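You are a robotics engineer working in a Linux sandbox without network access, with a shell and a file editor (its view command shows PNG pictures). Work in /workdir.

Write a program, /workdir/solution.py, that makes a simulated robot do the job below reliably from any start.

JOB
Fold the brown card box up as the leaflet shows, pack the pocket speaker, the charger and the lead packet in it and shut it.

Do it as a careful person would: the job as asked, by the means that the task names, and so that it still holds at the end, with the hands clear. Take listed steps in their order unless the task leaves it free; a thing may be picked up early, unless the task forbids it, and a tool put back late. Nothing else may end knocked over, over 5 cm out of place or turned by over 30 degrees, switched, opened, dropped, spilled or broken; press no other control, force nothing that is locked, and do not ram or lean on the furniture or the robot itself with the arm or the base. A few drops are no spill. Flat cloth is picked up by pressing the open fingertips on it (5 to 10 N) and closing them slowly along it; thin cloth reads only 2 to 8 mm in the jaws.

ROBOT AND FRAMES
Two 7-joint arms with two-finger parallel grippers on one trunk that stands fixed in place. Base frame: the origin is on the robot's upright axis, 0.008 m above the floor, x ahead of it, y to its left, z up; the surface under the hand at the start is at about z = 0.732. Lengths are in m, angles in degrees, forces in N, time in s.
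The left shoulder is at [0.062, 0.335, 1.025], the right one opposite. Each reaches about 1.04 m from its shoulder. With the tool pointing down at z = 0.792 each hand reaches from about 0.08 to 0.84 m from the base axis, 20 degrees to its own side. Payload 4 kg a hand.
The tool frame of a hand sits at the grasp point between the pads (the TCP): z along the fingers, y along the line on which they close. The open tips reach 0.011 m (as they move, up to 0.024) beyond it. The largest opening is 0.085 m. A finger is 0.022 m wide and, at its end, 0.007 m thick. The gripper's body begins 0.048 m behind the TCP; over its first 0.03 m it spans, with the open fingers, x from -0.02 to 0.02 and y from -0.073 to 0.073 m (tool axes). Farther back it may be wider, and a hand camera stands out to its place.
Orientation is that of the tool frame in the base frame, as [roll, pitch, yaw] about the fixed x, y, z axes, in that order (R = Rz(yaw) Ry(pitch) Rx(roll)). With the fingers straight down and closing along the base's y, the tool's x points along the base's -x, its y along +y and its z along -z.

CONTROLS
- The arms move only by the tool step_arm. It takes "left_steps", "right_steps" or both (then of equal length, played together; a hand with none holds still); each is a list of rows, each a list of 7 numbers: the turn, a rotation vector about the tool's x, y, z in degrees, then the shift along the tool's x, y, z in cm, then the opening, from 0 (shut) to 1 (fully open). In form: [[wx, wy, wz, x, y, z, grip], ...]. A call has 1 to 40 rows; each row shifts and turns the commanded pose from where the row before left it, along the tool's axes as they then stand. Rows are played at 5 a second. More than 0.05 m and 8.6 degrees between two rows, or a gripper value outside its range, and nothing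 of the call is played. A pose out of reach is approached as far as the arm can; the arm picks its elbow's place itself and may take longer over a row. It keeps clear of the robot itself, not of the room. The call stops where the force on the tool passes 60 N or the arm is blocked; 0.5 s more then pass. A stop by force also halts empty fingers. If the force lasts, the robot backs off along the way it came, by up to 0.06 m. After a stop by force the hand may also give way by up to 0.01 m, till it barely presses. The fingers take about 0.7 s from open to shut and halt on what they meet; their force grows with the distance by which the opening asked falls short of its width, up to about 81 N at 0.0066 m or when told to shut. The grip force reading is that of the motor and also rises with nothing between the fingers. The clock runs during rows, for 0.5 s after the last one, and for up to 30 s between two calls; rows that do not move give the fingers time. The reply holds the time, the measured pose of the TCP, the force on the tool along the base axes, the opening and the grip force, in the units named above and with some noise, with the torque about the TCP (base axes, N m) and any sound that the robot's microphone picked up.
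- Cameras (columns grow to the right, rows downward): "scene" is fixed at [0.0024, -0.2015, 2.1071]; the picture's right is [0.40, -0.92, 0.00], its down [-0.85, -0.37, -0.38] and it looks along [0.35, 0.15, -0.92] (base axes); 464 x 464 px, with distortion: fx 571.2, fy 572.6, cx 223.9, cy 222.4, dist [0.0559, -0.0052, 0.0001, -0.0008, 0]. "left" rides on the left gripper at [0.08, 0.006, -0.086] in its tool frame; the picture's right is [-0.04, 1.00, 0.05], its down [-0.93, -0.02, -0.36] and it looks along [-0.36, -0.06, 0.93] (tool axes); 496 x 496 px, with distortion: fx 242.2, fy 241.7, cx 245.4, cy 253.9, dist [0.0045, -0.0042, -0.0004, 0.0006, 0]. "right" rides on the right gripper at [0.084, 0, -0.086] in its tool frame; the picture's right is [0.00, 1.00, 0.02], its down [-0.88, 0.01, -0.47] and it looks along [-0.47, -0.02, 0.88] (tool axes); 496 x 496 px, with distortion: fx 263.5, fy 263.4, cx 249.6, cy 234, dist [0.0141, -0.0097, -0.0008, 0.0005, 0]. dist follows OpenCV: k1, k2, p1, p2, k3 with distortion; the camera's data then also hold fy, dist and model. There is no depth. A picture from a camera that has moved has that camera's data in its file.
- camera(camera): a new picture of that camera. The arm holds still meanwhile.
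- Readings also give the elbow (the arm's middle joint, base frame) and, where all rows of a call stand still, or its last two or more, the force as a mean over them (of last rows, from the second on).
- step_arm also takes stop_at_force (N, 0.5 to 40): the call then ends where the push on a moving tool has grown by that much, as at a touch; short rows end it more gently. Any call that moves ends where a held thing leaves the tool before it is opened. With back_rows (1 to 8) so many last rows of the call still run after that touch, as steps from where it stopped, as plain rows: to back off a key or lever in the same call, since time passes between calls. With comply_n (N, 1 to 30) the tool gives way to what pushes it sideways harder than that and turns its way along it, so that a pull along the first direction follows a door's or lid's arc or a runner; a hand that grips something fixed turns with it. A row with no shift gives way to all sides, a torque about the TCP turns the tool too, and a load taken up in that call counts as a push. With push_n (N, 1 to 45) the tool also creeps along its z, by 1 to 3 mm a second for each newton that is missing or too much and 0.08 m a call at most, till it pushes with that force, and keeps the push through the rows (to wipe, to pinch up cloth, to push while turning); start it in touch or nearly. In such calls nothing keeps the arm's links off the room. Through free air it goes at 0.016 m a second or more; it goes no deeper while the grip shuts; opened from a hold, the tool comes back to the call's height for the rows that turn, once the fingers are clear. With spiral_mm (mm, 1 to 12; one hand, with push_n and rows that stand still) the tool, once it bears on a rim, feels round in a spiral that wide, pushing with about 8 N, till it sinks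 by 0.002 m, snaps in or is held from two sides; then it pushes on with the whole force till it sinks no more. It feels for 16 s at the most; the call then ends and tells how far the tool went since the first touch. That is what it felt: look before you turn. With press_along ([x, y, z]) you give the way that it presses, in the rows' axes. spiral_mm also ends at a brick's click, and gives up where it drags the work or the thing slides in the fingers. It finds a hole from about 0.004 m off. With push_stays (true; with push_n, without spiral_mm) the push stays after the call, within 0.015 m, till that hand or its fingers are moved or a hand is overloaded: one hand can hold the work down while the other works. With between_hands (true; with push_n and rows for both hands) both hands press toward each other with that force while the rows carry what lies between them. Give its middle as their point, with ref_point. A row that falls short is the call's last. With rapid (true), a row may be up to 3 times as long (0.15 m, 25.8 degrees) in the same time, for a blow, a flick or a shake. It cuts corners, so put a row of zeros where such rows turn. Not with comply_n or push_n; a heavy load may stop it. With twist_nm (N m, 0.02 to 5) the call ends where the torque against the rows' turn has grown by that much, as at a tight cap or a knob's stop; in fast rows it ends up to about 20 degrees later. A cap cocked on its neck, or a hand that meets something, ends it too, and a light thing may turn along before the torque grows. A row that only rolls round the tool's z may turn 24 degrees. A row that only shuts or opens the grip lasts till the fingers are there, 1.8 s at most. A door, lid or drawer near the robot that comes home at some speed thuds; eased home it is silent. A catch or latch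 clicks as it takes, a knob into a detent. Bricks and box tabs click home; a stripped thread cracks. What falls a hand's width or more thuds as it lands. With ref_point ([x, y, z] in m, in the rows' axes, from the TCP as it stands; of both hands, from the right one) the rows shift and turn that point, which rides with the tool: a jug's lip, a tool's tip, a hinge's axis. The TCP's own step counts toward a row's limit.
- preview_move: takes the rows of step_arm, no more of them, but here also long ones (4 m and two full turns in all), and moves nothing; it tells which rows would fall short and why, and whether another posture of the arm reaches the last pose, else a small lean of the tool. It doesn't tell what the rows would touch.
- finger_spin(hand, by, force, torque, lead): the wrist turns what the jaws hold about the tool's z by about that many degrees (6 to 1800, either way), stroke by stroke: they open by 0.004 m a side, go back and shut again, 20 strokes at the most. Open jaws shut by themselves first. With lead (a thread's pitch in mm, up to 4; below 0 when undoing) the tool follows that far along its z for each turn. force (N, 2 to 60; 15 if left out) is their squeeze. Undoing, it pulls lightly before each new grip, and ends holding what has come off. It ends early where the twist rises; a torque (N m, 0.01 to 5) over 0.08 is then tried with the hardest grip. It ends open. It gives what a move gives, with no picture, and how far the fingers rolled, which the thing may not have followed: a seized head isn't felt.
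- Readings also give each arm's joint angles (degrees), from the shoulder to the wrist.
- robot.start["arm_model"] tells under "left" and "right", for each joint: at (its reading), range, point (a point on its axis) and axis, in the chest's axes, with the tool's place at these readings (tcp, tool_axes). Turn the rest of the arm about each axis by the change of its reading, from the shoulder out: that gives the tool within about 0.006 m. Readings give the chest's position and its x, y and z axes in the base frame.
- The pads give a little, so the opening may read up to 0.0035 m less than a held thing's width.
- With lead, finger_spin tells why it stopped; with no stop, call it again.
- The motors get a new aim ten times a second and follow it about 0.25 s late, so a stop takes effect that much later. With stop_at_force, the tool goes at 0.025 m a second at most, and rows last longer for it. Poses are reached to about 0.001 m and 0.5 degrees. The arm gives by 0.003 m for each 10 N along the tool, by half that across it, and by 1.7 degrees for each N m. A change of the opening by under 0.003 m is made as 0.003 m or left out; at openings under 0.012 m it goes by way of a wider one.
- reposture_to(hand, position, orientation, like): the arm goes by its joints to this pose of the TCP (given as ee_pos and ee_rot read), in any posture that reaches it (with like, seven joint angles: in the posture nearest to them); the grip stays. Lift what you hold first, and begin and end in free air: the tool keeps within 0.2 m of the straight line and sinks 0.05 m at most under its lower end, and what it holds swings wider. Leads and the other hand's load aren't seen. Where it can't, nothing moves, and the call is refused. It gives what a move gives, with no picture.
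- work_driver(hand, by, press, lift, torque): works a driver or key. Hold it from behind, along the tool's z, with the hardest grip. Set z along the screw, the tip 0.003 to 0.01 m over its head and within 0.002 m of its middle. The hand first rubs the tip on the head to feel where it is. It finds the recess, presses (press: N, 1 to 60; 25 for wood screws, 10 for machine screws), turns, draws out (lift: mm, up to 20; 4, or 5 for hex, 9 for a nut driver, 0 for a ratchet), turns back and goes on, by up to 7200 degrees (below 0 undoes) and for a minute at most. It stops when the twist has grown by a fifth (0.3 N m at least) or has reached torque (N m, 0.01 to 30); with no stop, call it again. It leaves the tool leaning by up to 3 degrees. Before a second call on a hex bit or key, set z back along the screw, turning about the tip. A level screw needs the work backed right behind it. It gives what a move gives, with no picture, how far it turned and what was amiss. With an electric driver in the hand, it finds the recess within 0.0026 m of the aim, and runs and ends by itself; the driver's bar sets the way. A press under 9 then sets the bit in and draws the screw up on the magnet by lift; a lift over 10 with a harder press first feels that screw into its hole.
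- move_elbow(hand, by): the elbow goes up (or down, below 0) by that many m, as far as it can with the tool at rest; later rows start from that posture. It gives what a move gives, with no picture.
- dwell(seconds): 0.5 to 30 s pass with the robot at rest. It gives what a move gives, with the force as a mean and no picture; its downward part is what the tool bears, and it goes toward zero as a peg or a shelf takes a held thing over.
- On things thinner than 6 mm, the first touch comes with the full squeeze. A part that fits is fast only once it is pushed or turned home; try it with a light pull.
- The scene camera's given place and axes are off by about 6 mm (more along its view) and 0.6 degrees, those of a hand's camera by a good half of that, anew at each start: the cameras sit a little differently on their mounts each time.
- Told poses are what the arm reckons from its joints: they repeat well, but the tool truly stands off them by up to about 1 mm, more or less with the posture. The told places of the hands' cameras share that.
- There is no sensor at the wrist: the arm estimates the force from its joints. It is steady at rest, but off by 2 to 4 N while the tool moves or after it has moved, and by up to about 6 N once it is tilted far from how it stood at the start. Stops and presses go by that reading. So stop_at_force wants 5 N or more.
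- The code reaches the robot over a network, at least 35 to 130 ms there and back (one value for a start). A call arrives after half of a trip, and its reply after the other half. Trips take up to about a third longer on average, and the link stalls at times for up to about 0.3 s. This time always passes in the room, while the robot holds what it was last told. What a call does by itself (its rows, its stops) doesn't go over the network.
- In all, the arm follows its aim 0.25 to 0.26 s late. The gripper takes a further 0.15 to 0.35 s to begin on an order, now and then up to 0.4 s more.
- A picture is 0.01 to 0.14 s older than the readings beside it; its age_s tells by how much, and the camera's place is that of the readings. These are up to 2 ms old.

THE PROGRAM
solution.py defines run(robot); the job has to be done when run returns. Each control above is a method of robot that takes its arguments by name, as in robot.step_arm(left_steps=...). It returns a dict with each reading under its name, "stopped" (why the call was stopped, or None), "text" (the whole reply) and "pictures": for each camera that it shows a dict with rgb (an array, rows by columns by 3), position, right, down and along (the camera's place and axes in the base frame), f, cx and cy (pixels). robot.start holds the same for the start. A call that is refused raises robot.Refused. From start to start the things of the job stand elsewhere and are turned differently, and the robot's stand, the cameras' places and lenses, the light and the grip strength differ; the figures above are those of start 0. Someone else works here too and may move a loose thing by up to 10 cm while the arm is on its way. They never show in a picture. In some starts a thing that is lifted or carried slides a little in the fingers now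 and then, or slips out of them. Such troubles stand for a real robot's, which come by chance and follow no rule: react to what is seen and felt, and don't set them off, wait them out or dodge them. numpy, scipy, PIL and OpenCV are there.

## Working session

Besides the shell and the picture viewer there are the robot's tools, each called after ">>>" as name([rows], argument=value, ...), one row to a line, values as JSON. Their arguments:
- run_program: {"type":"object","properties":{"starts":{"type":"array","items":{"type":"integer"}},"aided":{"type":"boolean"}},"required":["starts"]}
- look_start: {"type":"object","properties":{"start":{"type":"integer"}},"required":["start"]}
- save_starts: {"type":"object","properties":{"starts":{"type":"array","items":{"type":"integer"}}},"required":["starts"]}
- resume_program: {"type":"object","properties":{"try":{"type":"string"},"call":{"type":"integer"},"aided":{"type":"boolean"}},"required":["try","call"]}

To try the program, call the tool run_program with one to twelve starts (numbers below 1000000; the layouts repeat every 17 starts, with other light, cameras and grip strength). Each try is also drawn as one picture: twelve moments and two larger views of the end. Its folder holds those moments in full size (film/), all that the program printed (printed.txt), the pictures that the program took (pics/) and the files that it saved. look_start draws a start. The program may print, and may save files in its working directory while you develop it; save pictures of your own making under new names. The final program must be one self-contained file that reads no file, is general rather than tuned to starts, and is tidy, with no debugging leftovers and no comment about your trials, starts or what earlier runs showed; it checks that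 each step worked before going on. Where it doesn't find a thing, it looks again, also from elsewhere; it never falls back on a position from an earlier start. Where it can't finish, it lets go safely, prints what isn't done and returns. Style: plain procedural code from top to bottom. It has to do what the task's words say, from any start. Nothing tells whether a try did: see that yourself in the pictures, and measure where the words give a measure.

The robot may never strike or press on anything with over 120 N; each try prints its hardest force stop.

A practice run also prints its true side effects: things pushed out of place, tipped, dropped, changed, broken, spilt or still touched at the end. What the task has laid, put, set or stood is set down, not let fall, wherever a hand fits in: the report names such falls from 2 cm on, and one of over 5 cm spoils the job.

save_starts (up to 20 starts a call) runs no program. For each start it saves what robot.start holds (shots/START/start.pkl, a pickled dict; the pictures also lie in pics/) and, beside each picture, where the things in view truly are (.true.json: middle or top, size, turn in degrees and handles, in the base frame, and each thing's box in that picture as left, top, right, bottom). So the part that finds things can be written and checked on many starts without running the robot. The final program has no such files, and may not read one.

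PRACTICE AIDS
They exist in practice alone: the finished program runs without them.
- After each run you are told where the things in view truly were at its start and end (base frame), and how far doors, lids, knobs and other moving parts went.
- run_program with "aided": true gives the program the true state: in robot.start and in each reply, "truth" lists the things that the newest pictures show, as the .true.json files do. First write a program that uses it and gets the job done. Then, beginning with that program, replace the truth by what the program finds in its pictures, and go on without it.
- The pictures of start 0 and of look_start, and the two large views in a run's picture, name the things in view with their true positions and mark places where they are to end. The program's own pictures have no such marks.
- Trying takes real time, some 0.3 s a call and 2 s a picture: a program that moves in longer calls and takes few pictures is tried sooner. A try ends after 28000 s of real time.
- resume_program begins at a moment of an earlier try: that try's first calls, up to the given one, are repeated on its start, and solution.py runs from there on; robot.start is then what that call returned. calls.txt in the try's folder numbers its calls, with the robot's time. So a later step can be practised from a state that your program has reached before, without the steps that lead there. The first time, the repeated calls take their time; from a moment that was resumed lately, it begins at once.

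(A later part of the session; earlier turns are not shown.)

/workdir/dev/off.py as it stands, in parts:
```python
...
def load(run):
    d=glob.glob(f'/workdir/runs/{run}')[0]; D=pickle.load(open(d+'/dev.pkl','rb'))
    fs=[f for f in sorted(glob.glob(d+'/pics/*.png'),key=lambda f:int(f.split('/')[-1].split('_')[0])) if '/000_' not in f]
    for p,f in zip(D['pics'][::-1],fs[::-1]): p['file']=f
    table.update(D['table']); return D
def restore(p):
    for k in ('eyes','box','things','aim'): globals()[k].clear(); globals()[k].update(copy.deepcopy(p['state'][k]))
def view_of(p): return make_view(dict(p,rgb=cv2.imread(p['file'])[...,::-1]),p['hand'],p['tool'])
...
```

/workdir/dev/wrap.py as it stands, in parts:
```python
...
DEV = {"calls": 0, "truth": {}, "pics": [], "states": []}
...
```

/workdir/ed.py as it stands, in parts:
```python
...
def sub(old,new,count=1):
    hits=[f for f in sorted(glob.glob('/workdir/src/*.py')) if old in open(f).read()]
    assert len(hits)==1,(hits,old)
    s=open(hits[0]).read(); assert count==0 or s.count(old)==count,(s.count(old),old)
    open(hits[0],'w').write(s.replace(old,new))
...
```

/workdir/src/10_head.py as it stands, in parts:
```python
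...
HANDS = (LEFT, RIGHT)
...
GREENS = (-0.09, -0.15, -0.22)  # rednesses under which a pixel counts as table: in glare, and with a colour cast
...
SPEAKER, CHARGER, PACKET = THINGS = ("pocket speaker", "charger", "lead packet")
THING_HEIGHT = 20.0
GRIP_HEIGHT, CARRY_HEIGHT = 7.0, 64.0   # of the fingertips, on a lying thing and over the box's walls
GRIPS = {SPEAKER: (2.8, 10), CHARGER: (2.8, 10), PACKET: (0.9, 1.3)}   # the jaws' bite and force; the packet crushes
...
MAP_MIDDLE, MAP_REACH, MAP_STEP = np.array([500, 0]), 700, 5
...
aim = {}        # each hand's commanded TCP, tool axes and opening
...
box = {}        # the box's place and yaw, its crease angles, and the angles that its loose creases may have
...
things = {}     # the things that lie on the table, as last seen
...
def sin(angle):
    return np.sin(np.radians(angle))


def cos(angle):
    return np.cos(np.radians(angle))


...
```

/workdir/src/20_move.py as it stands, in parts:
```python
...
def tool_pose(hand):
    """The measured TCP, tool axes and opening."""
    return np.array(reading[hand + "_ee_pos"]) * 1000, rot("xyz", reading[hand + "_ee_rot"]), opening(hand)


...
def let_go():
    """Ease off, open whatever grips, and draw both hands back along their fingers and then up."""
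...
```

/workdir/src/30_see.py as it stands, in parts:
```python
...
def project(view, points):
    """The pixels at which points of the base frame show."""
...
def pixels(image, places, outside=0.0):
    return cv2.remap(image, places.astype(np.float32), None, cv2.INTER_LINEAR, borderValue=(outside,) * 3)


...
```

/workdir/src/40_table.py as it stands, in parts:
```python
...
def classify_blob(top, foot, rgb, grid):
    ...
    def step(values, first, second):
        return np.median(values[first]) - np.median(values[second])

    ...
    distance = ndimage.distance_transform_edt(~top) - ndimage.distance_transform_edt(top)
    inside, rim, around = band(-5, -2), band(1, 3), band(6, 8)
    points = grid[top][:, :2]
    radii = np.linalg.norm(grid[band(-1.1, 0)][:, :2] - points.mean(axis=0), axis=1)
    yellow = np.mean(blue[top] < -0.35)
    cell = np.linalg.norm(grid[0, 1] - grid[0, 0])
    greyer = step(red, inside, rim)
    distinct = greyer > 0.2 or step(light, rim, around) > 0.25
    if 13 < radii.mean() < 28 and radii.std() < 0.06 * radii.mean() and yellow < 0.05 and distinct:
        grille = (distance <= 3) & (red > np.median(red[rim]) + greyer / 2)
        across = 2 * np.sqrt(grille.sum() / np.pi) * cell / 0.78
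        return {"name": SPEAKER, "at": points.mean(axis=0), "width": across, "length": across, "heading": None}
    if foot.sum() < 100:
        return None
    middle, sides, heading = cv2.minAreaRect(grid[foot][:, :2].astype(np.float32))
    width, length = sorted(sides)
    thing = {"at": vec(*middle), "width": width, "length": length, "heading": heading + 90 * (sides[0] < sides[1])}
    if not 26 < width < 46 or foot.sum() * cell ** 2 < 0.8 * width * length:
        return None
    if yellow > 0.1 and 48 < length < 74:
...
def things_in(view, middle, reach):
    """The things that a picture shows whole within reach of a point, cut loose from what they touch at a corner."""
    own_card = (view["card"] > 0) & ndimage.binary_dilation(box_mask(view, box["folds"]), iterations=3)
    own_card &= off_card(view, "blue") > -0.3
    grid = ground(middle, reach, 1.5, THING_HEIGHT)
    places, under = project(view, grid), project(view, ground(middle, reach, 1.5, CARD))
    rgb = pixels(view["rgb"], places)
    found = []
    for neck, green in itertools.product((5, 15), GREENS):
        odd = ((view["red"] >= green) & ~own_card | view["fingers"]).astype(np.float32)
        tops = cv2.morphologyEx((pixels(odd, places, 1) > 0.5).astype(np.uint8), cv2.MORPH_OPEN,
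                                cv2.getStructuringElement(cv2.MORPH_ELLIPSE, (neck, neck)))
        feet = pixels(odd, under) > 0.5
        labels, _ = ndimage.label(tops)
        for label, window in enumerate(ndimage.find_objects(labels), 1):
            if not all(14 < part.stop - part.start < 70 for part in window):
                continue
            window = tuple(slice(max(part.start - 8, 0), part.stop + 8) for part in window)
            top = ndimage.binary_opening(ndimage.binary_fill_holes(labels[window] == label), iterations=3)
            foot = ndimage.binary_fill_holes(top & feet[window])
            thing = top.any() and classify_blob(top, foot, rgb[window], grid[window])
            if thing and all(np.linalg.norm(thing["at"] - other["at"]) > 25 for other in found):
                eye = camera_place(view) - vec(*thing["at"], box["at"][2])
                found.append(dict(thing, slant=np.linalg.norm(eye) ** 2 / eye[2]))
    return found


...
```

View /workdir/tmp/b.png

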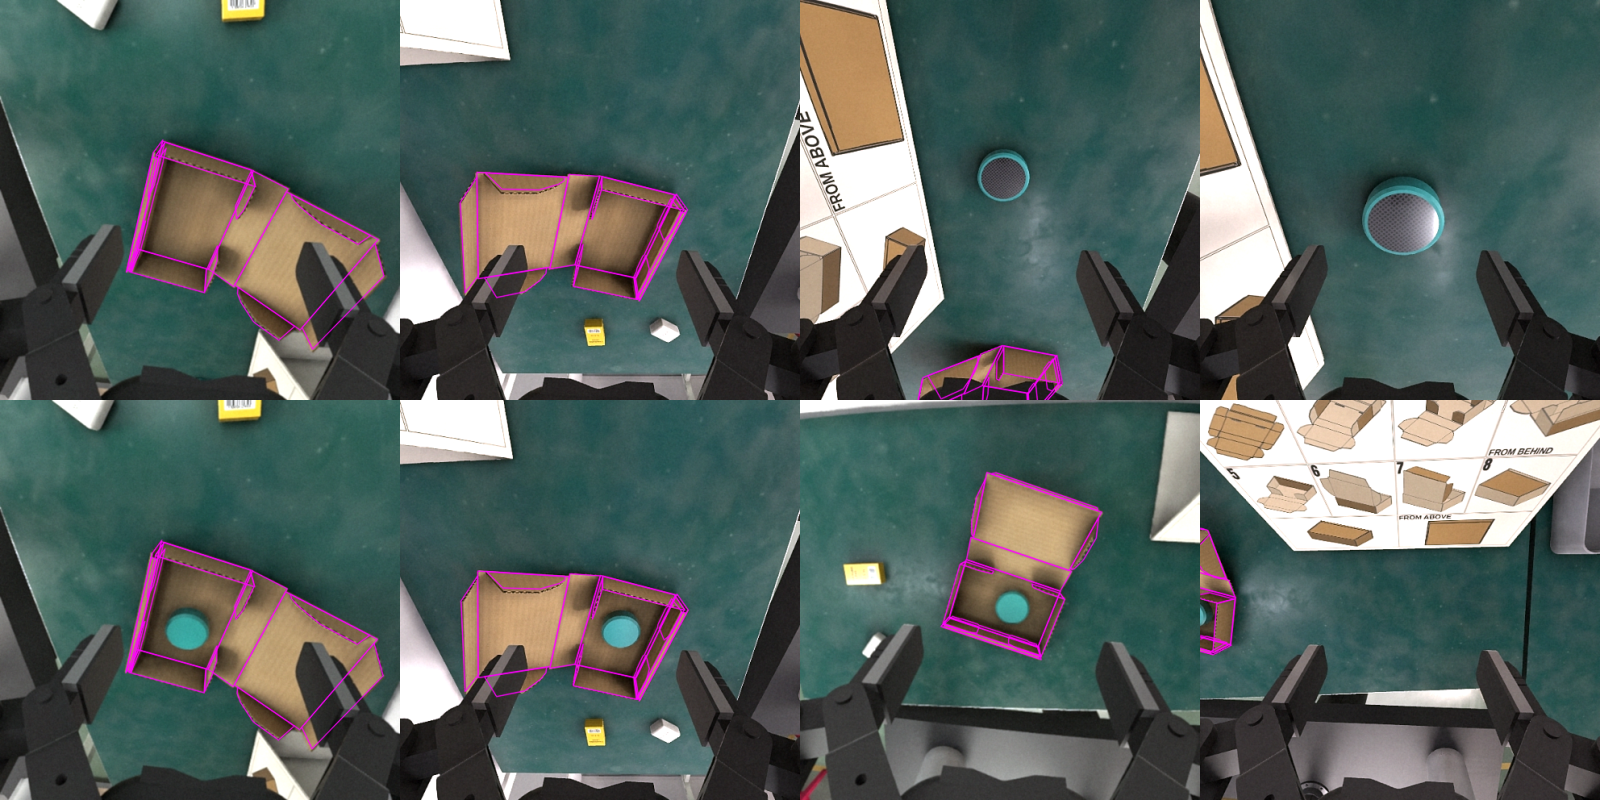

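```bash
cd /workdir && cat tmp/reg.py && cat > tmp/d3.py <<'E'
exec(open('/workdir/dev/off.py').read())
from multiprocessing import Pool
def one(d):
    try: D=load(d.split('/')[-1])
    except Exception as e: return None
    out=[]
    for p in D['pics']:
        if 'file' not in p: continue
        restore(p)
        if SPEAKER not in things: continue
        tp=np.array(p['tool'][0]); at=things[SPEAKER]['at']
        if np.linalg.norm(tp[:2]-at)>15 or tp[2]-box['at'][2]>100: continue
        v=view_of(p)
        f=[t for t in things_in(v,at,100) if t['name']==SPEAKER]
        if not f: continue
        t=f[0]; a=np.arange(0,360,5)
        pts=np.stack([t['at'][0]+0.445*t['width']*cos(a),t['at'][1]+0.445*t['width']*sin(a),0*a+box['at'][2]+THING_HEIGHT],-1)[None]
        rgb=np.median(pixels(v['rgb'],project(v,pts))[0],axis=0)
        teal=cv2.GaussianBlur(v['rgb'][...,1]-v['rgb'][...,0],(0,0),1)
        tb=teal[v['card']<0]
        return f"{d.split('/')[-1]} rim {rgb.round()} table {np.median(v['rgb'][v['card']<0],axis=0).round()} teal {rgb[1]-rgb[0]:.0f} table {np.median(tb):.0f} p95 {np.percentile(tb,95):.0f} ratio {(rgb[1]-rgb[0])/np.median(tb):.2f} w {t['width']:.0f}"
with Pool(8) as P:
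    for r in P.map(one,sorted(glob.glob('/workdir/runs/08[13]_*')+glob.glob('/workdir/runs/096_*'))):
        if r: print(r)
E
python3 tmp/d3.py
```

```text
exec(open('dev/off.py').read())
from multiprocessing import Pool
from collections import Counter
import os
cv2.setNumThreads(1)
CAST=float(os.environ.get('CAST',0))
def job(run):
    D=load(run); C=Counter(); bad=[]; S0=D['states'][1]; miss=[]; E=[]
    for p in D['pics'][:125]:
        if not p['tag'].startswith(('overview','hover','look_at','survey')) or p['step']>10: continue
        restore(p)
        if p['step']==0: restore(dict(state=S0))
        if eyes[p['hand']]['gain'] is not None: eyes[p['hand']]['gain']=eyes[p['hand']]['gain']*np.float32([1+CAST,1,1-CAST])
        v=view_of(p); hov=p['tag'].startswith('hover'); got=set()
        for t in things_in(v,*((p['tool'][0],170) if hov else (MAP_MIDDLE,600))):
            T=p['truth'].get(t['name']); ok=T and np.linalg.norm(t['at']-np.array(T['centre'][:2])*1000)<15
            if ok and t['name'] in got: continue
            C[t['name'][:3],bool(ok)]+=1
            if ok:
                got.add(t['name'])
                if hov and p['tool'][0][2]-box['at'][2]<80 and np.linalg.norm(t['at']-p['tool'][0][:2])<20: E.append((np.linalg.norm(t['at']-np.array(T['centre'][:2])*1000),t['length']-max(T['size'][:2])*1000))
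            else: bad.append((run[:3]+run[9:],p['call'],t['name'][:3],*t['at'].round(),round(t['width']),round(t['length'])))
        for n in THINGS:
            T=p['truth'].get(n)
            if hov and T and n not in got and np.linalg.norm(np.array(T['centre'][:2])*1000-p['tool'][0][:2])<20: miss.append(f"{run[9:]}:{p['call']}{n[:3]}")
    return C,bad,miss,E
runs=[r.split('/')[-1] for pre in sys.argv[1:] for r in sorted(glob.glob(f'runs/{pre}*'))]
with Pool(2) as P: R=P.map(job,runs)
print(sorted(sum((r[0] for r in R),Counter()).items())); print(*[' '.join(map(str,b)) for r in R for b in r[1][:2]][:24],sep='; '); print('miss',sum(len(r[2]) for r in R),[m for r in R for m in r[2][:2]][:30])
E=np.array([e for r in R for e in r[3]]); print('pos',np.percentile(E[:,0],[50,95,100]),'len',np.percentile(E[:,1],[0,5,50,95,100]))
081_start136 rim [ 38. 102.  95.] table [37. 68. 64.] teal 64 table 29 p95 35 ratio 2.16 w 61
081_start138 rim [ 65. 143. 143.] table [52. 91. 73.] teal 77 table 38 p95 47 ratio 2.02 w 58
081_start139 rim [ 47. 101. 109.] table [48. 76. 78.] teal 54 table 27 p95 35 ratio 1.96 w 60
081_start140 rim [ 47. 129. 128.] table [44. 75. 62.] teal 82 table 28 p95 36 ratio 2.91 w 54
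081_start142 rim [ 45. 100. 107.] table [46. 69. 73.] teal 55 table 23 p95 28 ratio 2.36 w 57
081_start144 rim [ 44.  96. 101.] table [38. 59. 57.] teal 52 table 19 p95 25 ratio 2.77 w 63
081_start145 rim [ 50. 114. 111.] table [55. 78. 79.] teal 65 table 23 p95 29 ratio 2.79 w 54
081_start146 rim [36. 86. 83.] table [45. 96. 67.] teal 50 table 45 p95 60 ratio 1.11 w 52
081_start147 rim [ 58. 125. 128.] table [44. 72. 58.] teal 66 table 27 p95 34 ratio 2.47 w 56
081_start149 rim [ 61. 133. 136.] table [ 53. 107.  93.] teal 72 table 53 p95 68 ratio 1.35 w 57
081_start151 rim [ 50. 105. 106.] table [35. 64. 59.] teal 54 table 28 p95 34 ratio 1.92 w 62
083_start137 rim [ 52. 123. 122.] table [40. 63. 58.] teal 71 table 22 p95 25 ratio 3.21 w 54
083_start141 rim [26. 65. 72.] table [23. 41. 38.] teal 39 table 17 p95 22 ratio 2.31 w 59
083_start148 rim [35. 85. 87.] table [27. 52. 39.] teal 50 table 25 p95 30 ratio 2.04 w 54
083_start150 rim [ 63. 148. 145.] table [41. 77. 56.] teal 85 table 30 p95 42 ratio 2.83 w 52
083_start152 rim [ 52. 109. 113.] table [51. 74. 72.] teal 57 table 21 p95 28 ratio 2.70 w 60
083_start153 rim [41. 86. 94.] table [33. 55. 48.] teal 45 table 21 p95 26 ratio 2.11 w 61
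083_start157 rim [53. 95. 96.] table [46. 73. 70.] teal 42 table 25 p95 33 ratio 1.66 w 56
083_start160 rim [ 52. 108. 110.] table [45. 79. 60.] teal 56 table 34 p95 42 ratio 1.66 w 63
083_start161 rim [ 64. 134. 139.] table [ 63. 104.  90.] teal 70 table 36 p95 50 ratio 1.98 w 62
083_start162 rim [39. 92. 98.] table [26. 59. 44.] teal 54 table 32 p95 39 ratio 1.69 w 54
083_start163 rim [33. 95. 88.] table [30. 52. 53.] teal 62 table 21 p95 26 ratio 3.00 w 52
083_start164 rim [ 48. 110. 105.] table [44. 73. 62.] teal 62 table 27 p95 33 ratio 2.27 w 56
096_start175 rim [39. 84. 84.] table [33. 52. 46.] teal 45 table 17 p95 23 ratio 2.57 w 58
096_start179 rim [ 56. 107. 113.] table [55. 79. 75.] teal 51 table 24 p95 30 ratio 2.16 w 54
096_start180 rim [ 59. 118. 112.] table [42. 75. 71.] teal 60 table 33 p95 39 ratio 1.81 w 51
096_start182 rim [ 53. 116. 111.] table [41. 74. 62.] teal 63 table 31 p95 39 ratio 2.01 w 54
096_start183 rim [ 45. 116. 112.] table [43. 81. 60.] teal 71 table 36 p95 44 ratio 1.97 w 56
096_start184 rim [ 47. 103.  95.] table [40. 69. 50.] teal 56 table 29 p95 36 ratio 1.95 w 52
096_start185 rim [ 72. 143. 146.] table [ 53. 101.  85.] teal 71 table 47 p95 58 ratio 1.51 w 62
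096_start186 rim [ 53. 118. 117.] table [42. 69. 52.] teal 66 table 25 p95 33 ratio 2.59 w 61
096_start187 rim [ 63. 150. 153.] table [50. 95. 95.] teal 87 table 42 p95 53 ratio 2.06 w 61
096_start190 rim [ 46.  93. 101.] table [51. 77. 73.] teal 47 table 24 p95 31 ratio 1.91 w 60
096_start194 rim [49. 89. 88.] table [40. 64. 62.] teal 40 table 23 p95 30 ratio 1.69 w 62
096_start195 rim [ 53. 127. 124.] table [44. 74. 73.] teal 74 table 27 p95 35 ratio 2.72 w 61
```

```bash
cd /workdir && cat ed.py | head -30 && cat > tmp/e.py <<'E'
from ed import *
sub('''    if 13 < radii.mean() < 28 and radii.std() < 0.06 * radii.mean() and yellow < 0.05 and distinct:
        grille = (distance <= 3) & (red > np.median(red[rim]) + greyer / 2)
        across = 2 * np.sqrt(grille.sum() / np.pi) * cell / 0.78
        return''','''    upturned = 23 < radii.mean() < 35 and np.median(red[top]) < -0.45 and step(light, inside, around) > 0.25
    if radii.std() < 0.06 * radii.mean() and yellow < 0.05 and (upturned or 13 < radii.mean() < 28 and distinct):
        grille = (distance <= 3) & (red > np.median(red[rim]) + greyer / 2)
        across = 2 * np.sqrt((top.sum() if upturned else grille.sum() / GRILLE_SHARE) / np.pi) * cell
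        return''')
sub('''    found = []
    for neck, green in itertools.product((5, 15), GREENS):
        odd = ((view["red"] >= green) & ~own_card | view["fingers"]).astype(np.float32)
''','''    teal = cv2.GaussianBlur(view["rgb"][..., 1] - view["rgb"][..., 0], (0, 0), 1)
    masks = [(view["red"] >= green) & ~own_card for green in GREENS]
    masks += [teal > times * np.median(np.append(teal[view["card"] < 0], 0)) for times in TEALS]
    found = []
    for neck, mask in itertools.product((5, 15), masks):
        odd = (mask | view["fingers"]).astype(np.float32)
''')
sub('''THING_HEIGHT = 20.0
''','''TEALS = (1.5, 1.1)              # how many times greener than the table the speaker's plain underside looks
GRILLE_SHARE = 0.608            # of the speaker's top
THING_HEIGHT = 20.0
''')
E
PYTHONPATH=. python3 tmp/e.py; sed -n 20,48p src/10_head.py; cat > tmp/d1.py <<'E'
exec(open('/workdir/dev/off.py').read())
D=load('096_start194')
for p in D['pics']:
    n=int(p['file'].split('/')[-1].split('_')[0])
    if 346<=n<=400:
        restore(p); v=view_of(p)
        f=things_in(v,MAP_MIDDLE,600)
        T=p['truth'].get(SPEAKER)
        print(p['file'].split('/')[-1],T and (np.array(T['centre'])*1000).round(),[(t['at'].round(),round(t['width'])) for t in f if t['name']==SPEAKER])
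E
python3 tmp/d1.py; time python3 tmp/reg.py 081 083
```

```text
import glob
def sub(old,new,count=1):
    hits=[f for f in sorted(glob.glob('/workdir/src/*.py')) if old in open(f).read()]
    assert len(hits)==1,(hits,old)
    s=open(hits[0]).read(); assert count==0 or s.count(old)==count,(s.count(old),old)
    open(hits[0],'w').write(s.replace(old,new))
def fn(name,new):
    import re
    hits=[f for f in sorted(glob.glob('/workdir/src/*.py')) if f'\ndef {name}(' in open(f).read()]
    assert len(hits)==1,(hits,name)
    s=open(hits[0]).read(); a=s.index(f'\ndef {name}(')+1; m=re.search(r'\n\n\n',s[a:]); b=a+m.end() if m else len(s)
    open(hits[0],'w').write(s[:a]+(new.strip('\n')+('\n\n\n' if m else '\n') if new else '')+s[b:])

LEFT, RIGHT = "left", "right"
HANDS = (LEFT, RIGHT)
SIDE = {LEFT: -1, RIGHT: 1}
OTHER = {LEFT: RIGHT, RIGHT: LEFT}
SHOULDER = {LEFT: np.array([62.0, 335, 1025]), RIGHT: np.array([62.0, -335, 1025])}
WRIST_NEAREST, WRIST_REACH = 260.0, 720.0   # from the shoulder
WRIST_HEIGHT = 333.0  # over the fingertips
TRIES = 6
OPEN = 85.0
CARD = 3.0
MOVED = 0.12    # the share of bare table in the box's place that shows it to have been moved
GREENS = (-0.09, -0.15, -0.22)  # rednesses under which a pixel counts as table: in glare, and with a colour cast
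CLEAR = 190.0   # the height at which the fingertips pass over the box
SPEAKER, CHARGER, PACKET = THINGS = ("pocket speaker", "charger", "lead packet")
TEALS = (1.5, 1.1)              # how many times greener than the table the speaker's plain underside looks
GRILLE_SHARE = 0.608            # of the speaker's top
THING_HEIGHT = 20.0
GRIP_HEIGHT, CARRY_HEIGHT = 7.0, 64.0   # of the fingertips, on a lying thing and over the box's walls
GRIPS = {SPEAKER: (2.8, 10), CHARGER: (2.8, 10), PACKET: (0.9, 1.3)}   # the jaws' bite and force; the packet crushes
SLOTS = {SPEAKER: (-43, 6, 150), CHARGER: (53, 3, 180), PACKET: (10, 6, 180)}   # x, y and the camera's azimuth


def mirrored(outline):
    return [(-x, y) for x, y in reversed(outline)]


def symmetric(half):
    return half + mirrored(half)
364_left.png [424. 217. 746.] [(array([423., 218.]), 55)]
365_right.png [424. 217. 746.] [(array([424., 218.]), 55)]
368_left.png [424. 217. 746.] [(array([424., 218.]), 55)]
369_right.png [424. 217. 746.] []
371_left.png [424. 217. 746.] []
372_right.png [424. 217. 746.] []
374_left.png [424. 217. 746.] [(array([423., 218.]), 56)]
375_right.png [424. 217. 746.] [(array([423., 219.]), 55)]
377_left.png [424. 217. 746.] [(array([423., 218.]), 55)]
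378_right.png [424. 217. 746.] []
380_left.png [424. 217. 746.] [(array([423., 218.]), 55)]
381_right.png [424. 217. 746.] [(array([423., 218.]), 55)]
383_left.png [424. 217. 746.] [(array([423., 218.]), 55)]
384_right.png [424. 217. 746.] []
386_left.png [424. 217. 746.] [(array([424., 217.]), 55)]
387_right.png [424. 217. 746.] []
389_left.png [424. 217. 746.] []
390_right.png [424. 217. 746.] []
394_left.png [424. 217. 746.] [(array([423., 218.]), 55)]
395_right.png [424. 217. 746.] [(array([424., 218.]), 55)]
398_left.png [424. 217. 746.] [(array([424., 218.]), 55)]
399_right.png [424. 217. 746.] []
[(('cha', True), 551), (('lea', False), 14), (('lea', True), 347), (('poc', False), 2), (('poc', True), 603)]
081146 94 lea 526.0 341.0 42 60; 081146 145 lea 522.0 341.0 40 63; 083148 86 lea 480.0 215.0 32 50; 083148 102 lea 479.0 216.0 31 49; 083152 22 poc 349.0 -150.0 38 38; 083160 59 lea 233.0 389.0 30 49; 083160 340 lea 354.0 418.0 38 50; 083162 73 lea 532.0 211.0 28 72; 083162 206 lea 505.0 287.0 43 68; 083164 248 poc 301.0 58.0 36 36
miss 0 []
pos [2.01 3.89 4.51] len [-3.   -2.14 -0.24  4.75  5.52]
real	2m48.401s
user	5m5.407s
sys	0m15.030s
```

```bash
cd /workdir && cat > tmp/e.py <<'E'
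from ed import *
sub('''    upturned = 23 < radii.mean() < 35 and np.median(red[top]) < -0.45 and step(light, inside, around) > 0.25
''','''    upturned = 23 < radii.mean() < 35 and np.median(red[top]) < -0.45 and step(light, inside, around) > 0.25
    if np.median(red[top]) < GREENS[-1] - 0.03 and not upturned:
        return None
''')
E
PYTHONPATH=. python3 tmp/e.py; python3 tmp/d1.py | head -3;  python3 tmp/reg.py 081 083; python3 mk.py from=096_start194:9; grep -n "^31[2-5]" runs/096_start194/calls.txt | cut -c1-120; cat mk.py
```

```text
364_left.png [424. 217. 746.] [(array([423., 218.]), 55)]
365_right.png [424. 217. 746.] [(array([424., 218.]), 55)]
368_left.png [424. 217. 746.] [(array([424., 218.]), 55)]
[(('cha', True), 551), (('lea', True), 347), (('poc', False), 2), (('poc', True), 603)]
083152 22 poc 349.0 -150.0 38 38; 083164 248 poc 301.0 58.0 36 36
miss 0 []
pos [2.01 3.89 4.51] len [-3.   -2.14 -0.24  4.75  5.52]
096_start194 resume at call 287
312:312 646.2 s step_arm
313:313 651.6 s step_arm
314:314 654.6 s step_arm
315:315 655.8 s step_arm
import sys,glob,pickle,base64,zlib
# usage: mk.py final | [cheat] [last=N] [from=RUN[,RUN..]:STEP] [extra=file]
src=''.join(open(f).read() for f in sorted(glob.glob('/workdir/src/*.py')))
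A=dict((a.split('=')+[1])[:2] for a in sys.argv[1:])
if 'final' not in A:
    res,first=None,0
    if 'from' in A:
        rs,first=A['from'].split(':'); first=int(first); L=[]
        for r in rs.split(','):
            D=pickle.load(open(f'/workdir/runs/{r}/dev.pkl','rb'))
            S=[s for s in D['states'] if s['step']==first][0]; S['table']={k:v.clip(-100,127).astype('int8') for k,v in D['table'].items()}
            L.append(S); print(r,'resume at call',S['call'])
        res=base64.b64encode(zlib.compress(pickle.dumps(L))).decode()
    src+=f"\nCHEAT={'cheat' in A}; FIRST={first}; LAST={A.get('last')}; RESUME={res!r}\n"+open('/workdir/dev/wrap.py').read()
    if 'extra' in A: src+=open(A['extra']).read()
open('/workdir/solution.py','w').write(src); compile(src,'s','exec')
```

```bash
cd /workdir && grep -n "RESUME" -B3 -A14 dev/wrap.py | head -60; cat src/90_run.py; grep -n "def let_go" -A22 src/20_move.py
```

```text
69-_begin, _run, ALL = begin, run, list(JOB)
70-def begin(robot):
71-    _begin(robot)
72:    if RESUME:
73-        import zlib
74:        S = min(pickle.loads(zlib.decompress(base64.b64decode(RESUME))), key=lambda S: sum(np.linalg.norm(S["aim"][h][0] - aim[h][0]) for h in HANDS)); DEV["calls"] = S["call"]
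75-        for k in ("aim", "eyes", "box", "things", "table"): globals()[k].update(S[k])
76-        for k in table: table[k] = table[k].astype(float)
77-def run(robot):
78-    JOB[:] = ALL[FIRST:LAST]
79-    try: _run(robot)
80-    except Exception: print(traceback.format_exc())
81-    finally:
82-        DEV["states"].append(dict(_state(), step=DEV.get("step", 0) + 1, call=DEV["calls"]))
83-        pickle.dump(dict(DEV, table=table), open("dev.pkl", "wb"))
84-        print("END", DEV['calls'], f"t={reading['clock']:.0f}", _tf(), _tb()); print(' ' * 3000)
# ---------------------------------------------------------------- the job

JOB = [
    ("finding the box", survey),
    ("bringing the box round", bring_blank),
    ("folding the right side", fold_side, RIGHT),
    ("folding the left side", fold_side, LEFT),
    ("folding the right ears", fold_ears, RIGHT),
    ("folding the left ears", fold_ears, LEFT),
    ("folding and locking the front wall", fold_front_wall),
    ("folding the back wall, the wings and the flap", fold_lid),
    ("seating the inner wall", seat_inner_wall),
    *[(f"packing the {name}", pack, name) for name in THINGS],
    ("shutting the box", shut_box),
]


def begin(robot):
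    for state in (reading, table, things):
        state.clear()
    link["robot"] = robot
    reading.update(robot.start)
    box.update(at=vec(0, 0, 740), yaw=0.0, folds=dict.fromkeys(PANELS, 0.0), loose={}, clicks=0)
    for hand in HANDS:
        aim[hand] = tool_pose(hand)
        eyes[hand] = {"gain": None, "error": np.zeros(6)}


def run(robot):
    begin(robot)
    for index, (_, step, *arguments) in enumerate(JOB):
        try:
            persist(step, *arguments)
        except Trouble as trouble:
            print(f"Stopped, as {trouble}. Not done:", ", ".join(task[0] for task in JOB[index:]))
            with contextlib.suppress(Trouble):
                let_go()
            return
    print("The box is folded, packed and shut.")
188:def let_go():
189-    """Ease off, open whatever grips, and draw both hands back along their fingers and then up."""
190-    paths = {}
191-    for hand in HANDS:
192-        place, axes, width = tool_pose(hand)
193-        width = min(width + 20, OPEN) if width > 1.5 else 0
194-        paths[hand] = [(place, axes, aim[hand][2], 5)] + [(place, axes, width, 5)] * 4
195-        paths[hand].append((place - axes[:, 2] * 60, axes, width, 12))
196-    move(paths)
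197-    raise_hands(CLEAR)
198-
199-
```

```bash
cd /workdir && cat > tmp/x194.py <<'E'

_b2 = begin
def begin(robot):
    _b2(robot)
    for h in HANDS: aim[h] = tool_pose(h)
    things.pop(SPEAKER, None); DEV["calls"] = 313
    let_go()
E
python3 mk.py from=096_start194:9 extra=tmp/x194.py
```

```text
096_start194 resume at call 287
```

>>> resume_program(try="096_start194", call=313, aided=true)

```text
start 194: the program ran to its end; ended at 834 s after 112 calls; force stops 0; side effects: none; picture: runs/097_start194/film.png
truly, at the start (base frame, m): brown card box middle [0.416, 0.137, 0.734], turned 104.0 degrees; pocket speaker middle [0.462, -0.221, 0.743], turned 131.0 degrees; brown card box inside top [0.414, 0.136, 0.735], turned 104.0 degrees; charger middle [0.247, 0.335, 0.742], turned -124.0 degrees; lead packet middle [0.462, 0.435, 0.741], turned 6.0 degrees; leaflet middle [0.658, -0.208, 0.865], turned -88.0 degrees; wash basket middle [0.667, -0.64, 0.772], turned -85.0 degrees; brown card box right front ear middle [0.469, 0.262, 0.734], turned to -0.0 degrees (shut 90.0, open 0.0); brown card box left side middle [0.442, 0.031, 0.734], turned to -0.0 degrees (shut 90.0, open 0.0); brown card box left back ear middle [0.365, 0.012, 0.734], turned to 0.0 degrees (shut 90.0, open 0.0)
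truly, at the end (base frame, m): brown card box middle [0.42, 0.233, 0.734], turned -104.0 degrees; brown card box left lid wing middle [0.444, 0.312, 0.764], turned to 89.7 degrees (shut 90.0, open 0.0); brown card box left side middle [0.441, 0.317, 0.756], turned to 89.2 degrees (shut 90.0, open 0.0); brown card box right lid wing middle [0.406, 0.154, 0.764], turned to 96.8 degrees (shut 90.0, open 0.0); brown card box right back ear middle [0.458, 0.161, 0.756], turned to 89.3 degrees (shut 90.0, open 0.0); brown card box right side middle [0.4, 0.149, 0.756], turned to 89.6 degrees (shut 90.0, open 0.0); brown card box lid middle [0.427, 0.231, 0.78], turned to 91.3 degrees (shut 90.0, open 0.0); brown card box wall top middle [0.368, 0.246, 0.779], turned to 90.5 degrees (shut 90.0, open 0.0); brown card box back wall middle [0.477, 0.219, 0.756], turned to 87.1 degrees (shut 90.0, open 0.0); brown card box lid flap middle [0.377, 0.244, 0.763], turned to 88.0 degrees (shut 90.0, open 0.0); brown card box inner wall middle [0.372, 0.245, 0.756], turned to 88.6 degrees (shut 90.0, open 0.0); brown card box front wall middle [0.365, 0.246, 0.756], turned to 89.3 degrees (shut 90.0, open 0.0); leaflet middle [0.658, -0.208, 0.865], turned -88.0 degrees
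truly, parts that move: brown card box right front ear turns from 90 (shut) to 0 (open) degrees: -0 at the start, -2.1 to 153.6 on the way, 89.6 at the end; brown card box left side turns from 90 (shut) to 0 (open) degrees: -0 at the start, -0 to 135.6 on the way, 89.2 at the end; brown card box left back ear turns from 90 (shut) to 0 (open) degrees: 0 at the start, -2.5 to 153.4 on the way, 89.7 at the end; brown card box right side turns from 90 (shut) to 0 (open) degrees: 0 at the start, 0 to 135.4 on the way, 89.6 at the end; brown card box right back ear turns from 90 (shut) to 0 (open) degrees: 0 at the start, -2.1 to 152.8 on the way, 89.3 at the end; brown card box front wall turns from 90 (shut) to 0 (open) degrees: -0 at the start, -0 to 90.8 on the way, 89.3 at the end; brown card box wall top turns from 90 (shut) to 0 (open) degrees: -0 at the start, -0 to 97.8 on the way, 90.5 at the end; brown card box inner wall turns from 90 (shut) to 0 (open) degrees: -0 at the start, -11.2 to 108.8 on the way, 88.6 at the end
```

```bash
cd /workdir && rm -rf keep/src_097 && cp -r src keep/src_097 && python3 mk.py final && wc solution.py && awk 'length>120' solution.py; python3 -m pyflakes solution.py 2>&1 | head; cat src/10_head.py src/20_move.py
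```

```text
 1654  9777 76376 solution.py
python3.13: No module named pyflakes
"""Fold the card box, pack the speaker, the charger and the lead packet, and shut it.

Lengths are in mm and angles in degrees. The box frame has its origin on the table under the
middle of the box's base, x toward its right side, y toward its lid and z up.
"""
import contextlib
import itertools
import re

import cv2
import numpy as np
from scipy import ndimage
from scipy.optimize import least_squares
from scipy.spatial.transform import Rotation


class Trouble(Exception):
    """A step has not worked."""


LEFT, RIGHT = "left", "right"
HANDS = (LEFT, RIGHT)
SIDE = {LEFT: -1, RIGHT: 1}
OTHER = {LEFT: RIGHT, RIGHT: LEFT}
SHOULDER = {LEFT: np.array([62.0, 335, 1025]), RIGHT: np.array([62.0, -335, 1025])}
WRIST_NEAREST, WRIST_REACH = 260.0, 720.0   # from the shoulder
WRIST_HEIGHT = 333.0  # over the fingertips
TRIES = 6
OPEN = 85.0
CARD = 3.0
MOVED = 0.12    # the share of bare table in the box's place that shows it to have been moved
GREENS = (-0.09, -0.15, -0.22)  # rednesses under which a pixel counts as table: in glare, and with a colour cast
CLEAR = 190.0   # the height at which the fingertips pass over the box
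SPEAKER, CHARGER, PACKET = THINGS = ("pocket speaker", "charger", "lead packet")
TEALS = (1.5, 1.1)              # how many times greener than the table the speaker's plain underside looks
GRILLE_SHARE = 0.608            # of the speaker's top
THING_HEIGHT = 20.0
GRIP_HEIGHT, CARRY_HEIGHT = 7.0, 64.0   # of the fingertips, on a lying thing and over the box's walls
GRIPS = {SPEAKER: (2.8, 10), CHARGER: (2.8, 10), PACKET: (0.9, 1.3)}   # the jaws' bite and force; the packet crushes
SLOTS = {SPEAKER: (-43, 6, 150), CHARGER: (53, 3, 180), PACKET: (10, 6, 180)}   # x, y and the camera's azimuth


def mirrored(outline):
    return [(-x, y) for x, y in reversed(outline)]


def symmetric(half):
    return half + mirrored(half)


# Each panel of the flat blank: the panel it hangs on, the way it points, its crease's distance
# from the middle and its anticlockwise outline.
PANELS = {
    "base": (None, (0, 1), 0, symmetric([(86.5, -56.5), (86.5, 56.5)])),
    "front wall": ("base", (0, -1), 56.5, symmetric([(88.2, -101.9), (88.2, -56.5)])),
    "wall top": ("front wall", (0, -1), 101.9, symmetric([(83.4, -108.5), (83.4, -101.9)])),
    "inner wall": ("wall top", (0, -1), 108.5, symmetric(
        [(29.5, -151), (33, -154), (63, -154), (66.5, -151), (81, -151), (83.8, -108.5)])),
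    "back wall": ("base", (0, 1), 56.5, symmetric([(86, 56.5), (86, 101.6)])),
    "lid": ("back wall", (0, 1), 101.6, symmetric([(81.9, 101.6), (81.9, 204.7)])),
    "flap": ("lid", (0, 1), 204.7, symmetric([(76.3, 204.7), (64.8, 240.3)])),
}
for flank, turned in ((RIGHT, list), (LEFT, mirrored)):
    PANELS[flank + " side"] = ("base", (SIDE[flank], 0), 86.5, turned(
        [(86.5, -53.2), (131.4, -53.2), (131.4, 53.2), (86.5, 53.2)]))
    PANELS[flank + " front ear"] = (flank + " side", (0, -1), 53.2, turned(
        [(90, -53.2), (90, -111), (119.7, -111), (129.5, -91.5), (129.5, -53.2)]))
    PANELS[flank + " back ear"] = (flank + " side", (0, 1), 53.2, turned(
        [(90, 53.2), (129.5, 53.2), (129.5, 85), (119.7, 104.8), (90, 104.8)]))
    PANELS[flank + " wing"] = ("lid", (SIDE[flank], 0), 81.9, turned(
        [(81.9, 107.5), (93, 111.3), (103.3, 121.5), (118.3, 147), (118.3, 183), (81.9, 196.8)]))

BLANK_MIDDLE = (0, 44, 0)
WALLS = (86, 55)        # how far the walls stand from the middle
NOTCH = (115, 113.5)    # where a fingertip fits between a back ear and a wing
# Outlines in the box frame: the flat blank, what the fingers need of the table, and what the hands need over it.
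BLANK = symmetric([(0, -154), (81, -154), (105, -125), (131, -95), (131, -30), (131, 30), (131, 90), (125, 140),
                   (118, 185), (92, 213), (65, 241), (0, 241)])
FINGER_ROOM = symmetric([(20, -180), (85, -155), (142, -105), (165, -15), (165, 15), (142, 100), (120, 185), (65, 241)])
HAND_ROOM = [(240, -110), (270, -30), (300, 30), (300, 90), (270, 130), (230, 170), (170, 180), (120, 200), (70, 245),
             (0, 265), (-70, 265), (-140, 255), (-280, 230), (-350, 215)]
MAP_MIDDLE, MAP_REACH, MAP_STEP = np.array([500, 0]), 700, 5

link = {}       # the robot
reading = {}    # its newest readings
aim = {}        # each hand's commanded TCP, tool axes and opening
eyes = {}       # each hand camera's white balance and mounting error
box = {}        # the box's place and yaw, its crease angles, and the angles that its loose creases may have
table = {}      # maps of the room that the table leaves
things = {}     # the things that lie on the table, as last seen


# ---------------------------------------------------------------- geometry

def vec(*values):
    return np.array(values, float)


def sin(angle):
    return np.sin(np.radians(angle))


def cos(angle):
    return np.cos(np.radians(angle))


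def wrap(angle, middle=0, period=360):
    return (angle - middle + period / 2) % period - period / 2 + middle


def rot(axis, angle):
    return Rotation.from_euler(axis, angle, degrees=True).as_matrix()


def to_base(points):
    return np.asarray(points, float) @ rot("z", box["yaw"]).T + box["at"]


def to_box(points):
    return (np.asarray(points, float) - box["at"]) @ rot("z", box["yaw"])


def box_pose():
    return vec(*box["at"][:2], box["yaw"])


def set_box(x, y, yaw):
    box["at"] = vec(x, y, box["at"][2])
    box["yaw"] = float(yaw)


def panel_poses(folds):
    """Each panel's turn and shift from the flat blank to the given crease angles."""
    poses = {}
    for name, (parent, way, distance, _) in PANELS.items():
        turn = Rotation.from_rotvec(vec(way[1], -way[0], 0) * np.radians(folds[name])).as_matrix()
        crease = vec(way[0] * distance, way[1] * distance, CARD / 2)
        axes, shift = poses.get(parent, (np.eye(3), np.zeros(3)))
        poses[name] = axes @ turn, axes @ (crease - turn @ crease) + shift
    return poses


def folded(panels, points):
    """Where points of the flat blank, each on the panel of a given number, now are in the base frame."""
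    axes, shifts = map(np.array, zip(*panel_poses(box["folds"]).values()))
    return to_base(np.einsum("nij,nj->ni", axes[panels], points) + shifts[panels])


def panel_shapes(folds):
    """Each panel's corners and normal in the box frame."""
    poses = panel_poses(folds)
    return {name: (np.array([(x, y, CARD / 2) for x, y in panel[3]]) @ poses[name][0].T + poses[name][1],
                   poses[name][0][:, 2]) for name, panel in PANELS.items()}


# ---------------------------------------------------------------- moving the hands

def ask(control, **arguments):
    """Call one of the robot's controls, keep its readings and count the clicks that it heard."""
    try:
        reply = getattr(link["robot"], control)(**arguments)
    except link["robot"].Refused as refusal:
        raise Trouble(f"{control} was refused: {refusal}") from refusal
    reading.update(reply)
    box["clicks"] += " ".join(re.findall(r"heard: .*", reply["text"])).count("click")
    return reply


def wait(seconds):
    ask("dwell", seconds=seconds)


def opening(hand):
    return float(np.clip(reading[hand + "_grip_width"] * 1000, 0, OPEN))


def tool_pose(hand):
    """The measured TCP, tool axes and opening."""
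    return np.array(reading[hand + "_ee_pos"]) * 1000, rot("xyz", reading[hand + "_ee_rot"]), opening(hand)


def tip_length(width):
    """How far the fingertips stand beyond the TCP at an opening."""
    return np.sqrt(57.5 ** 2 - (width / 2 - 5.7) ** 2) - 33.4


def fingertips(hand):
    """The measured middle of the fingertips in the box frame."""
    place, axes, width = tool_pose(hand)
    return to_box(place + axes[:, 2] * tip_length(width))


def deflection(hand):
    """How far what a hand presses on holds it off its commanded place, along the box's axes."""
    return to_box(aim[hand][0]) - to_box(tool_pose(hand)[0])


def pointing(camera, lean=0, toward=0):
    """Tool axes with the fingers down, the camera at one azimuth and the wrist leaning toward another."""
    return rot("z", toward) @ rot("y", lean) @ rot("z", camera - toward) @ np.diag([1.0, -1, -1])


def azimuth(hand, axes):
    """Where the camera stands, counted within the range that the hand's wrist can roll through."""
    return wrap(np.degrees(np.arctan2(axes[1, 0] + axes[0, 1], axes[0, 0] - axes[1, 1])), 25 * SIDE[hand])


def waypoint(point, axes, width=0, step=40, offset=(0, 0, 0)):
    """A waypoint that brings the fingertips' middle, or a point of the tool offset from it, to a point."""
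    return point - axes @ (vec(*offset) + (0, 0, tip_length(width))), axes, width, step


def spot(point, axes, width=0, step=40, offset=(0, 0, 0)):
    """A waypoint given in the box frame."""
    return waypoint(to_base(point), rot("z", box["yaw"]) @ axes, width, step, offset)


def above(place, height, axes, width=0, step=40):
    """A waypoint at a height over a place on the table, given in the base frame."""
    return waypoint(vec(*place[:2], box["at"][2] + height), axes, width, step)


def shifted(pose, shift, step=40):
    """A waypoint that lies off a pose by a shift along the box's axes."""
    return pose[0] + rot("z", box["yaw"]) @ vec(*shift), pose[1], pose[2], step


def within_reach(hand, pose):
    """A waypoint, leaned about its fingertips to or from the shoulder as far as the wrist needs to get there."""
    place, axes, width, step = pose
    tips = place + axes[:, 2] * tip_length(width)
    pivot = np.cross(SHOULDER[hand] - tips, axes[:, 2])
    degree = Rotation.from_rotvec(pivot / np.linalg.norm(pivot), degrees=True).as_matrix()
    for _ in range(40):
        distance = np.linalg.norm(tips - axes[:, 2] * WRIST_HEIGHT - SHOULDER[hand])
        if WRIST_NEAREST <= distance <= WRIST_REACH:
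            break
        axes = (degree if distance > WRIST_REACH else degree.T) @ axes
    return waypoint(tips, axes, width, step)


def turn_between(first, second):
    return Rotation.from_matrix(first[1].T @ second[1]).as_rotvec(degrees=True)


def stretch(starts, ends):
    """For each hand, the poses row by row from a pose to a waypoint, the same number for both hands."""
    rolls, turns, count = {}, {}, 1
    for hand, start in starts.items():
        end = ends[hand]
        roll = azimuth(hand, end[1]) - azimuth(hand, start[1])
        rolls[hand] = roll if abs(roll) > 120 else 0
        turns[hand] = turn_between((None, rot("z", rolls[hand]) @ start[1]), end)
        count = max(count, np.linalg.norm(end[0] - start[0]) / end[3] - 1e-6,
                    (np.linalg.norm(turns[hand]) + abs(rolls[hand])) / 8.4)
    shares = np.linspace(0, 1, int(np.ceil(count)) + 1)[1:]
    return {hand: [(start[0] + (ends[hand][0] - start[0]) * share,
                    rot("z", rolls[hand] * share) @ start[1]
                    @ Rotation.from_rotvec(turns[hand] * share, degrees=True).as_matrix(),
                    start[2] + (ends[hand][2] - start[2]) * share) for share in shares]
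            for hand, start in starts.items()}


def rows_along(poses):
    return [[*map(float, turn_between(first, second)), *map(float, first[1].T @ (second[0] - first[0]) / 10),
             float(np.clip(second[2] / OPEN, 0, 1))] for first, second in zip(poses, poses[1:])]


def anchor(hands, share=1.0):
    """Draw the record of the commanded poses toward the measured ones."""
    for hand in hands:
        place, axes, width = aim[hand]
        turn = Rotation.from_rotvec(share * turn_between(aim[hand], tool_pose(hand)), degrees=True)
        aim[hand] = place + share * (tool_pose(hand)[0] - place), axes @ turn.as_matrix(), width


def move(paths, touch=None, holding=False):
    """Take the hands through their waypoints together. Tells whether a touch of the given force ended it."""
    trails = {hand: [aim[hand]] for hand in paths}
    for index in range(max(map(len, paths.values()))):
        ends = {hand: within_reach(hand, path[min(index, len(path) - 1)]) for hand, path in paths.items()}
        for hand, poses in stretch({hand: trail[-1] for hand, trail in trails.items()}, ends).items():
            trails[hand] += poses
    options = {"stop_at_force": touch} if touch else {}
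    done, count = 0, min(map(len, trails.values())) - 1
    while done < count:
        rows = {hand + "_steps": rows_along([aim[hand]] + trail[done + 1:done + 41]) for hand, trail in trails.items()}
        reply = ask("step_arm", **rows, **options)
        stop = re.search(r"stopped in row (\d+)", reply["text"])
        done = min(done + (int(stop.group(1)) if stop else 40), count)
        aim.update({hand: trail[done] for hand, trail in trails.items()})
        short = re.findall(r"short by ([\d.]+) m and ([\d.]+) degrees", reply["text"])
        if not reply["stopped"] and not short:
            continue
        anchor(HANDS if reply["stopped"] else [hand for hand in HANDS if hand + " hand out of reach" in reply["text"]])
        if any(float(metres) > 0.006 or float(degrees) > 4 for metres, degrees in short):
            raise Trouble("a pose is out of reach")
        if "as much as was asked" in reply["text"]:
            return True
        if "left the tool" in reply["text"] and not holding:
            done -= 1
        elif reply["stopped"]:
            raise Trouble(f"the arm stopped: {reply['stopped']}")
    return False


def glide(paths, holding=False):
    """A move that ends in free air, where the measured poses tell how far the record has drifted."""
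    move({hand: path + path[-1:] for hand, path in paths.items()}, holding=holding)
    anchor([hand for hand in paths if np.linalg.norm(reading[hand + "_force"]) < 8], 0.4)


def set_jaws(hand, width):
    move({hand: [(*aim[hand][:2], min(width, OPEN), 1)]})


def bear_down(hand, force):
    """Aim a hand that presses down as much deeper as the arm's give needs for a force in N."""
    more = deflection(hand)[2] * (force / max(reading[hand + "_force"][2], 1) - 1)
    move({hand: [shifted(aim[hand], (0, 0, np.clip(more, -13, 3)), 5)]})


def check_grip(hand, layers, what):
    """Make sure that the shut fingers hold so many layers of card."""
    wait(0.7)
    if not layers * CARD - 2 < opening(hand) < layers * CARD + 3:
        raise Trouble(f"the {hand} hand does not hold the {what}")


def outward(hand):
    """The azimuth of a hand's own side of the box."""
    return 90 - 90 * SIDE[hand]


def raise_hands(height):
    """Take the fingertips straight up to at least a height over the table."""
    paths = {hand: [shifted(aim[hand], (0, 0, height - fingertips(hand)[2]), 30)]
             for hand in HANDS if fingertips(hand)[2] < height - 5}
    if paths:
        move(paths)


def let_go():
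    """Ease off, open whatever grips, and draw both hands back along their fingers and then up."""
    paths = {}
    for hand in HANDS:
        place, axes, width = tool_pose(hand)
        width = min(width + 20, OPEN) if width > 1.5 else 0
        paths[hand] = [(place, axes, aim[hand][2], 5)] + [(place, axes, width, 5)] * 4
        paths[hand].append((place - axes[:, 2] * 60, axes, width, 12))
    move(paths)
    raise_hands(CLEAR)
```

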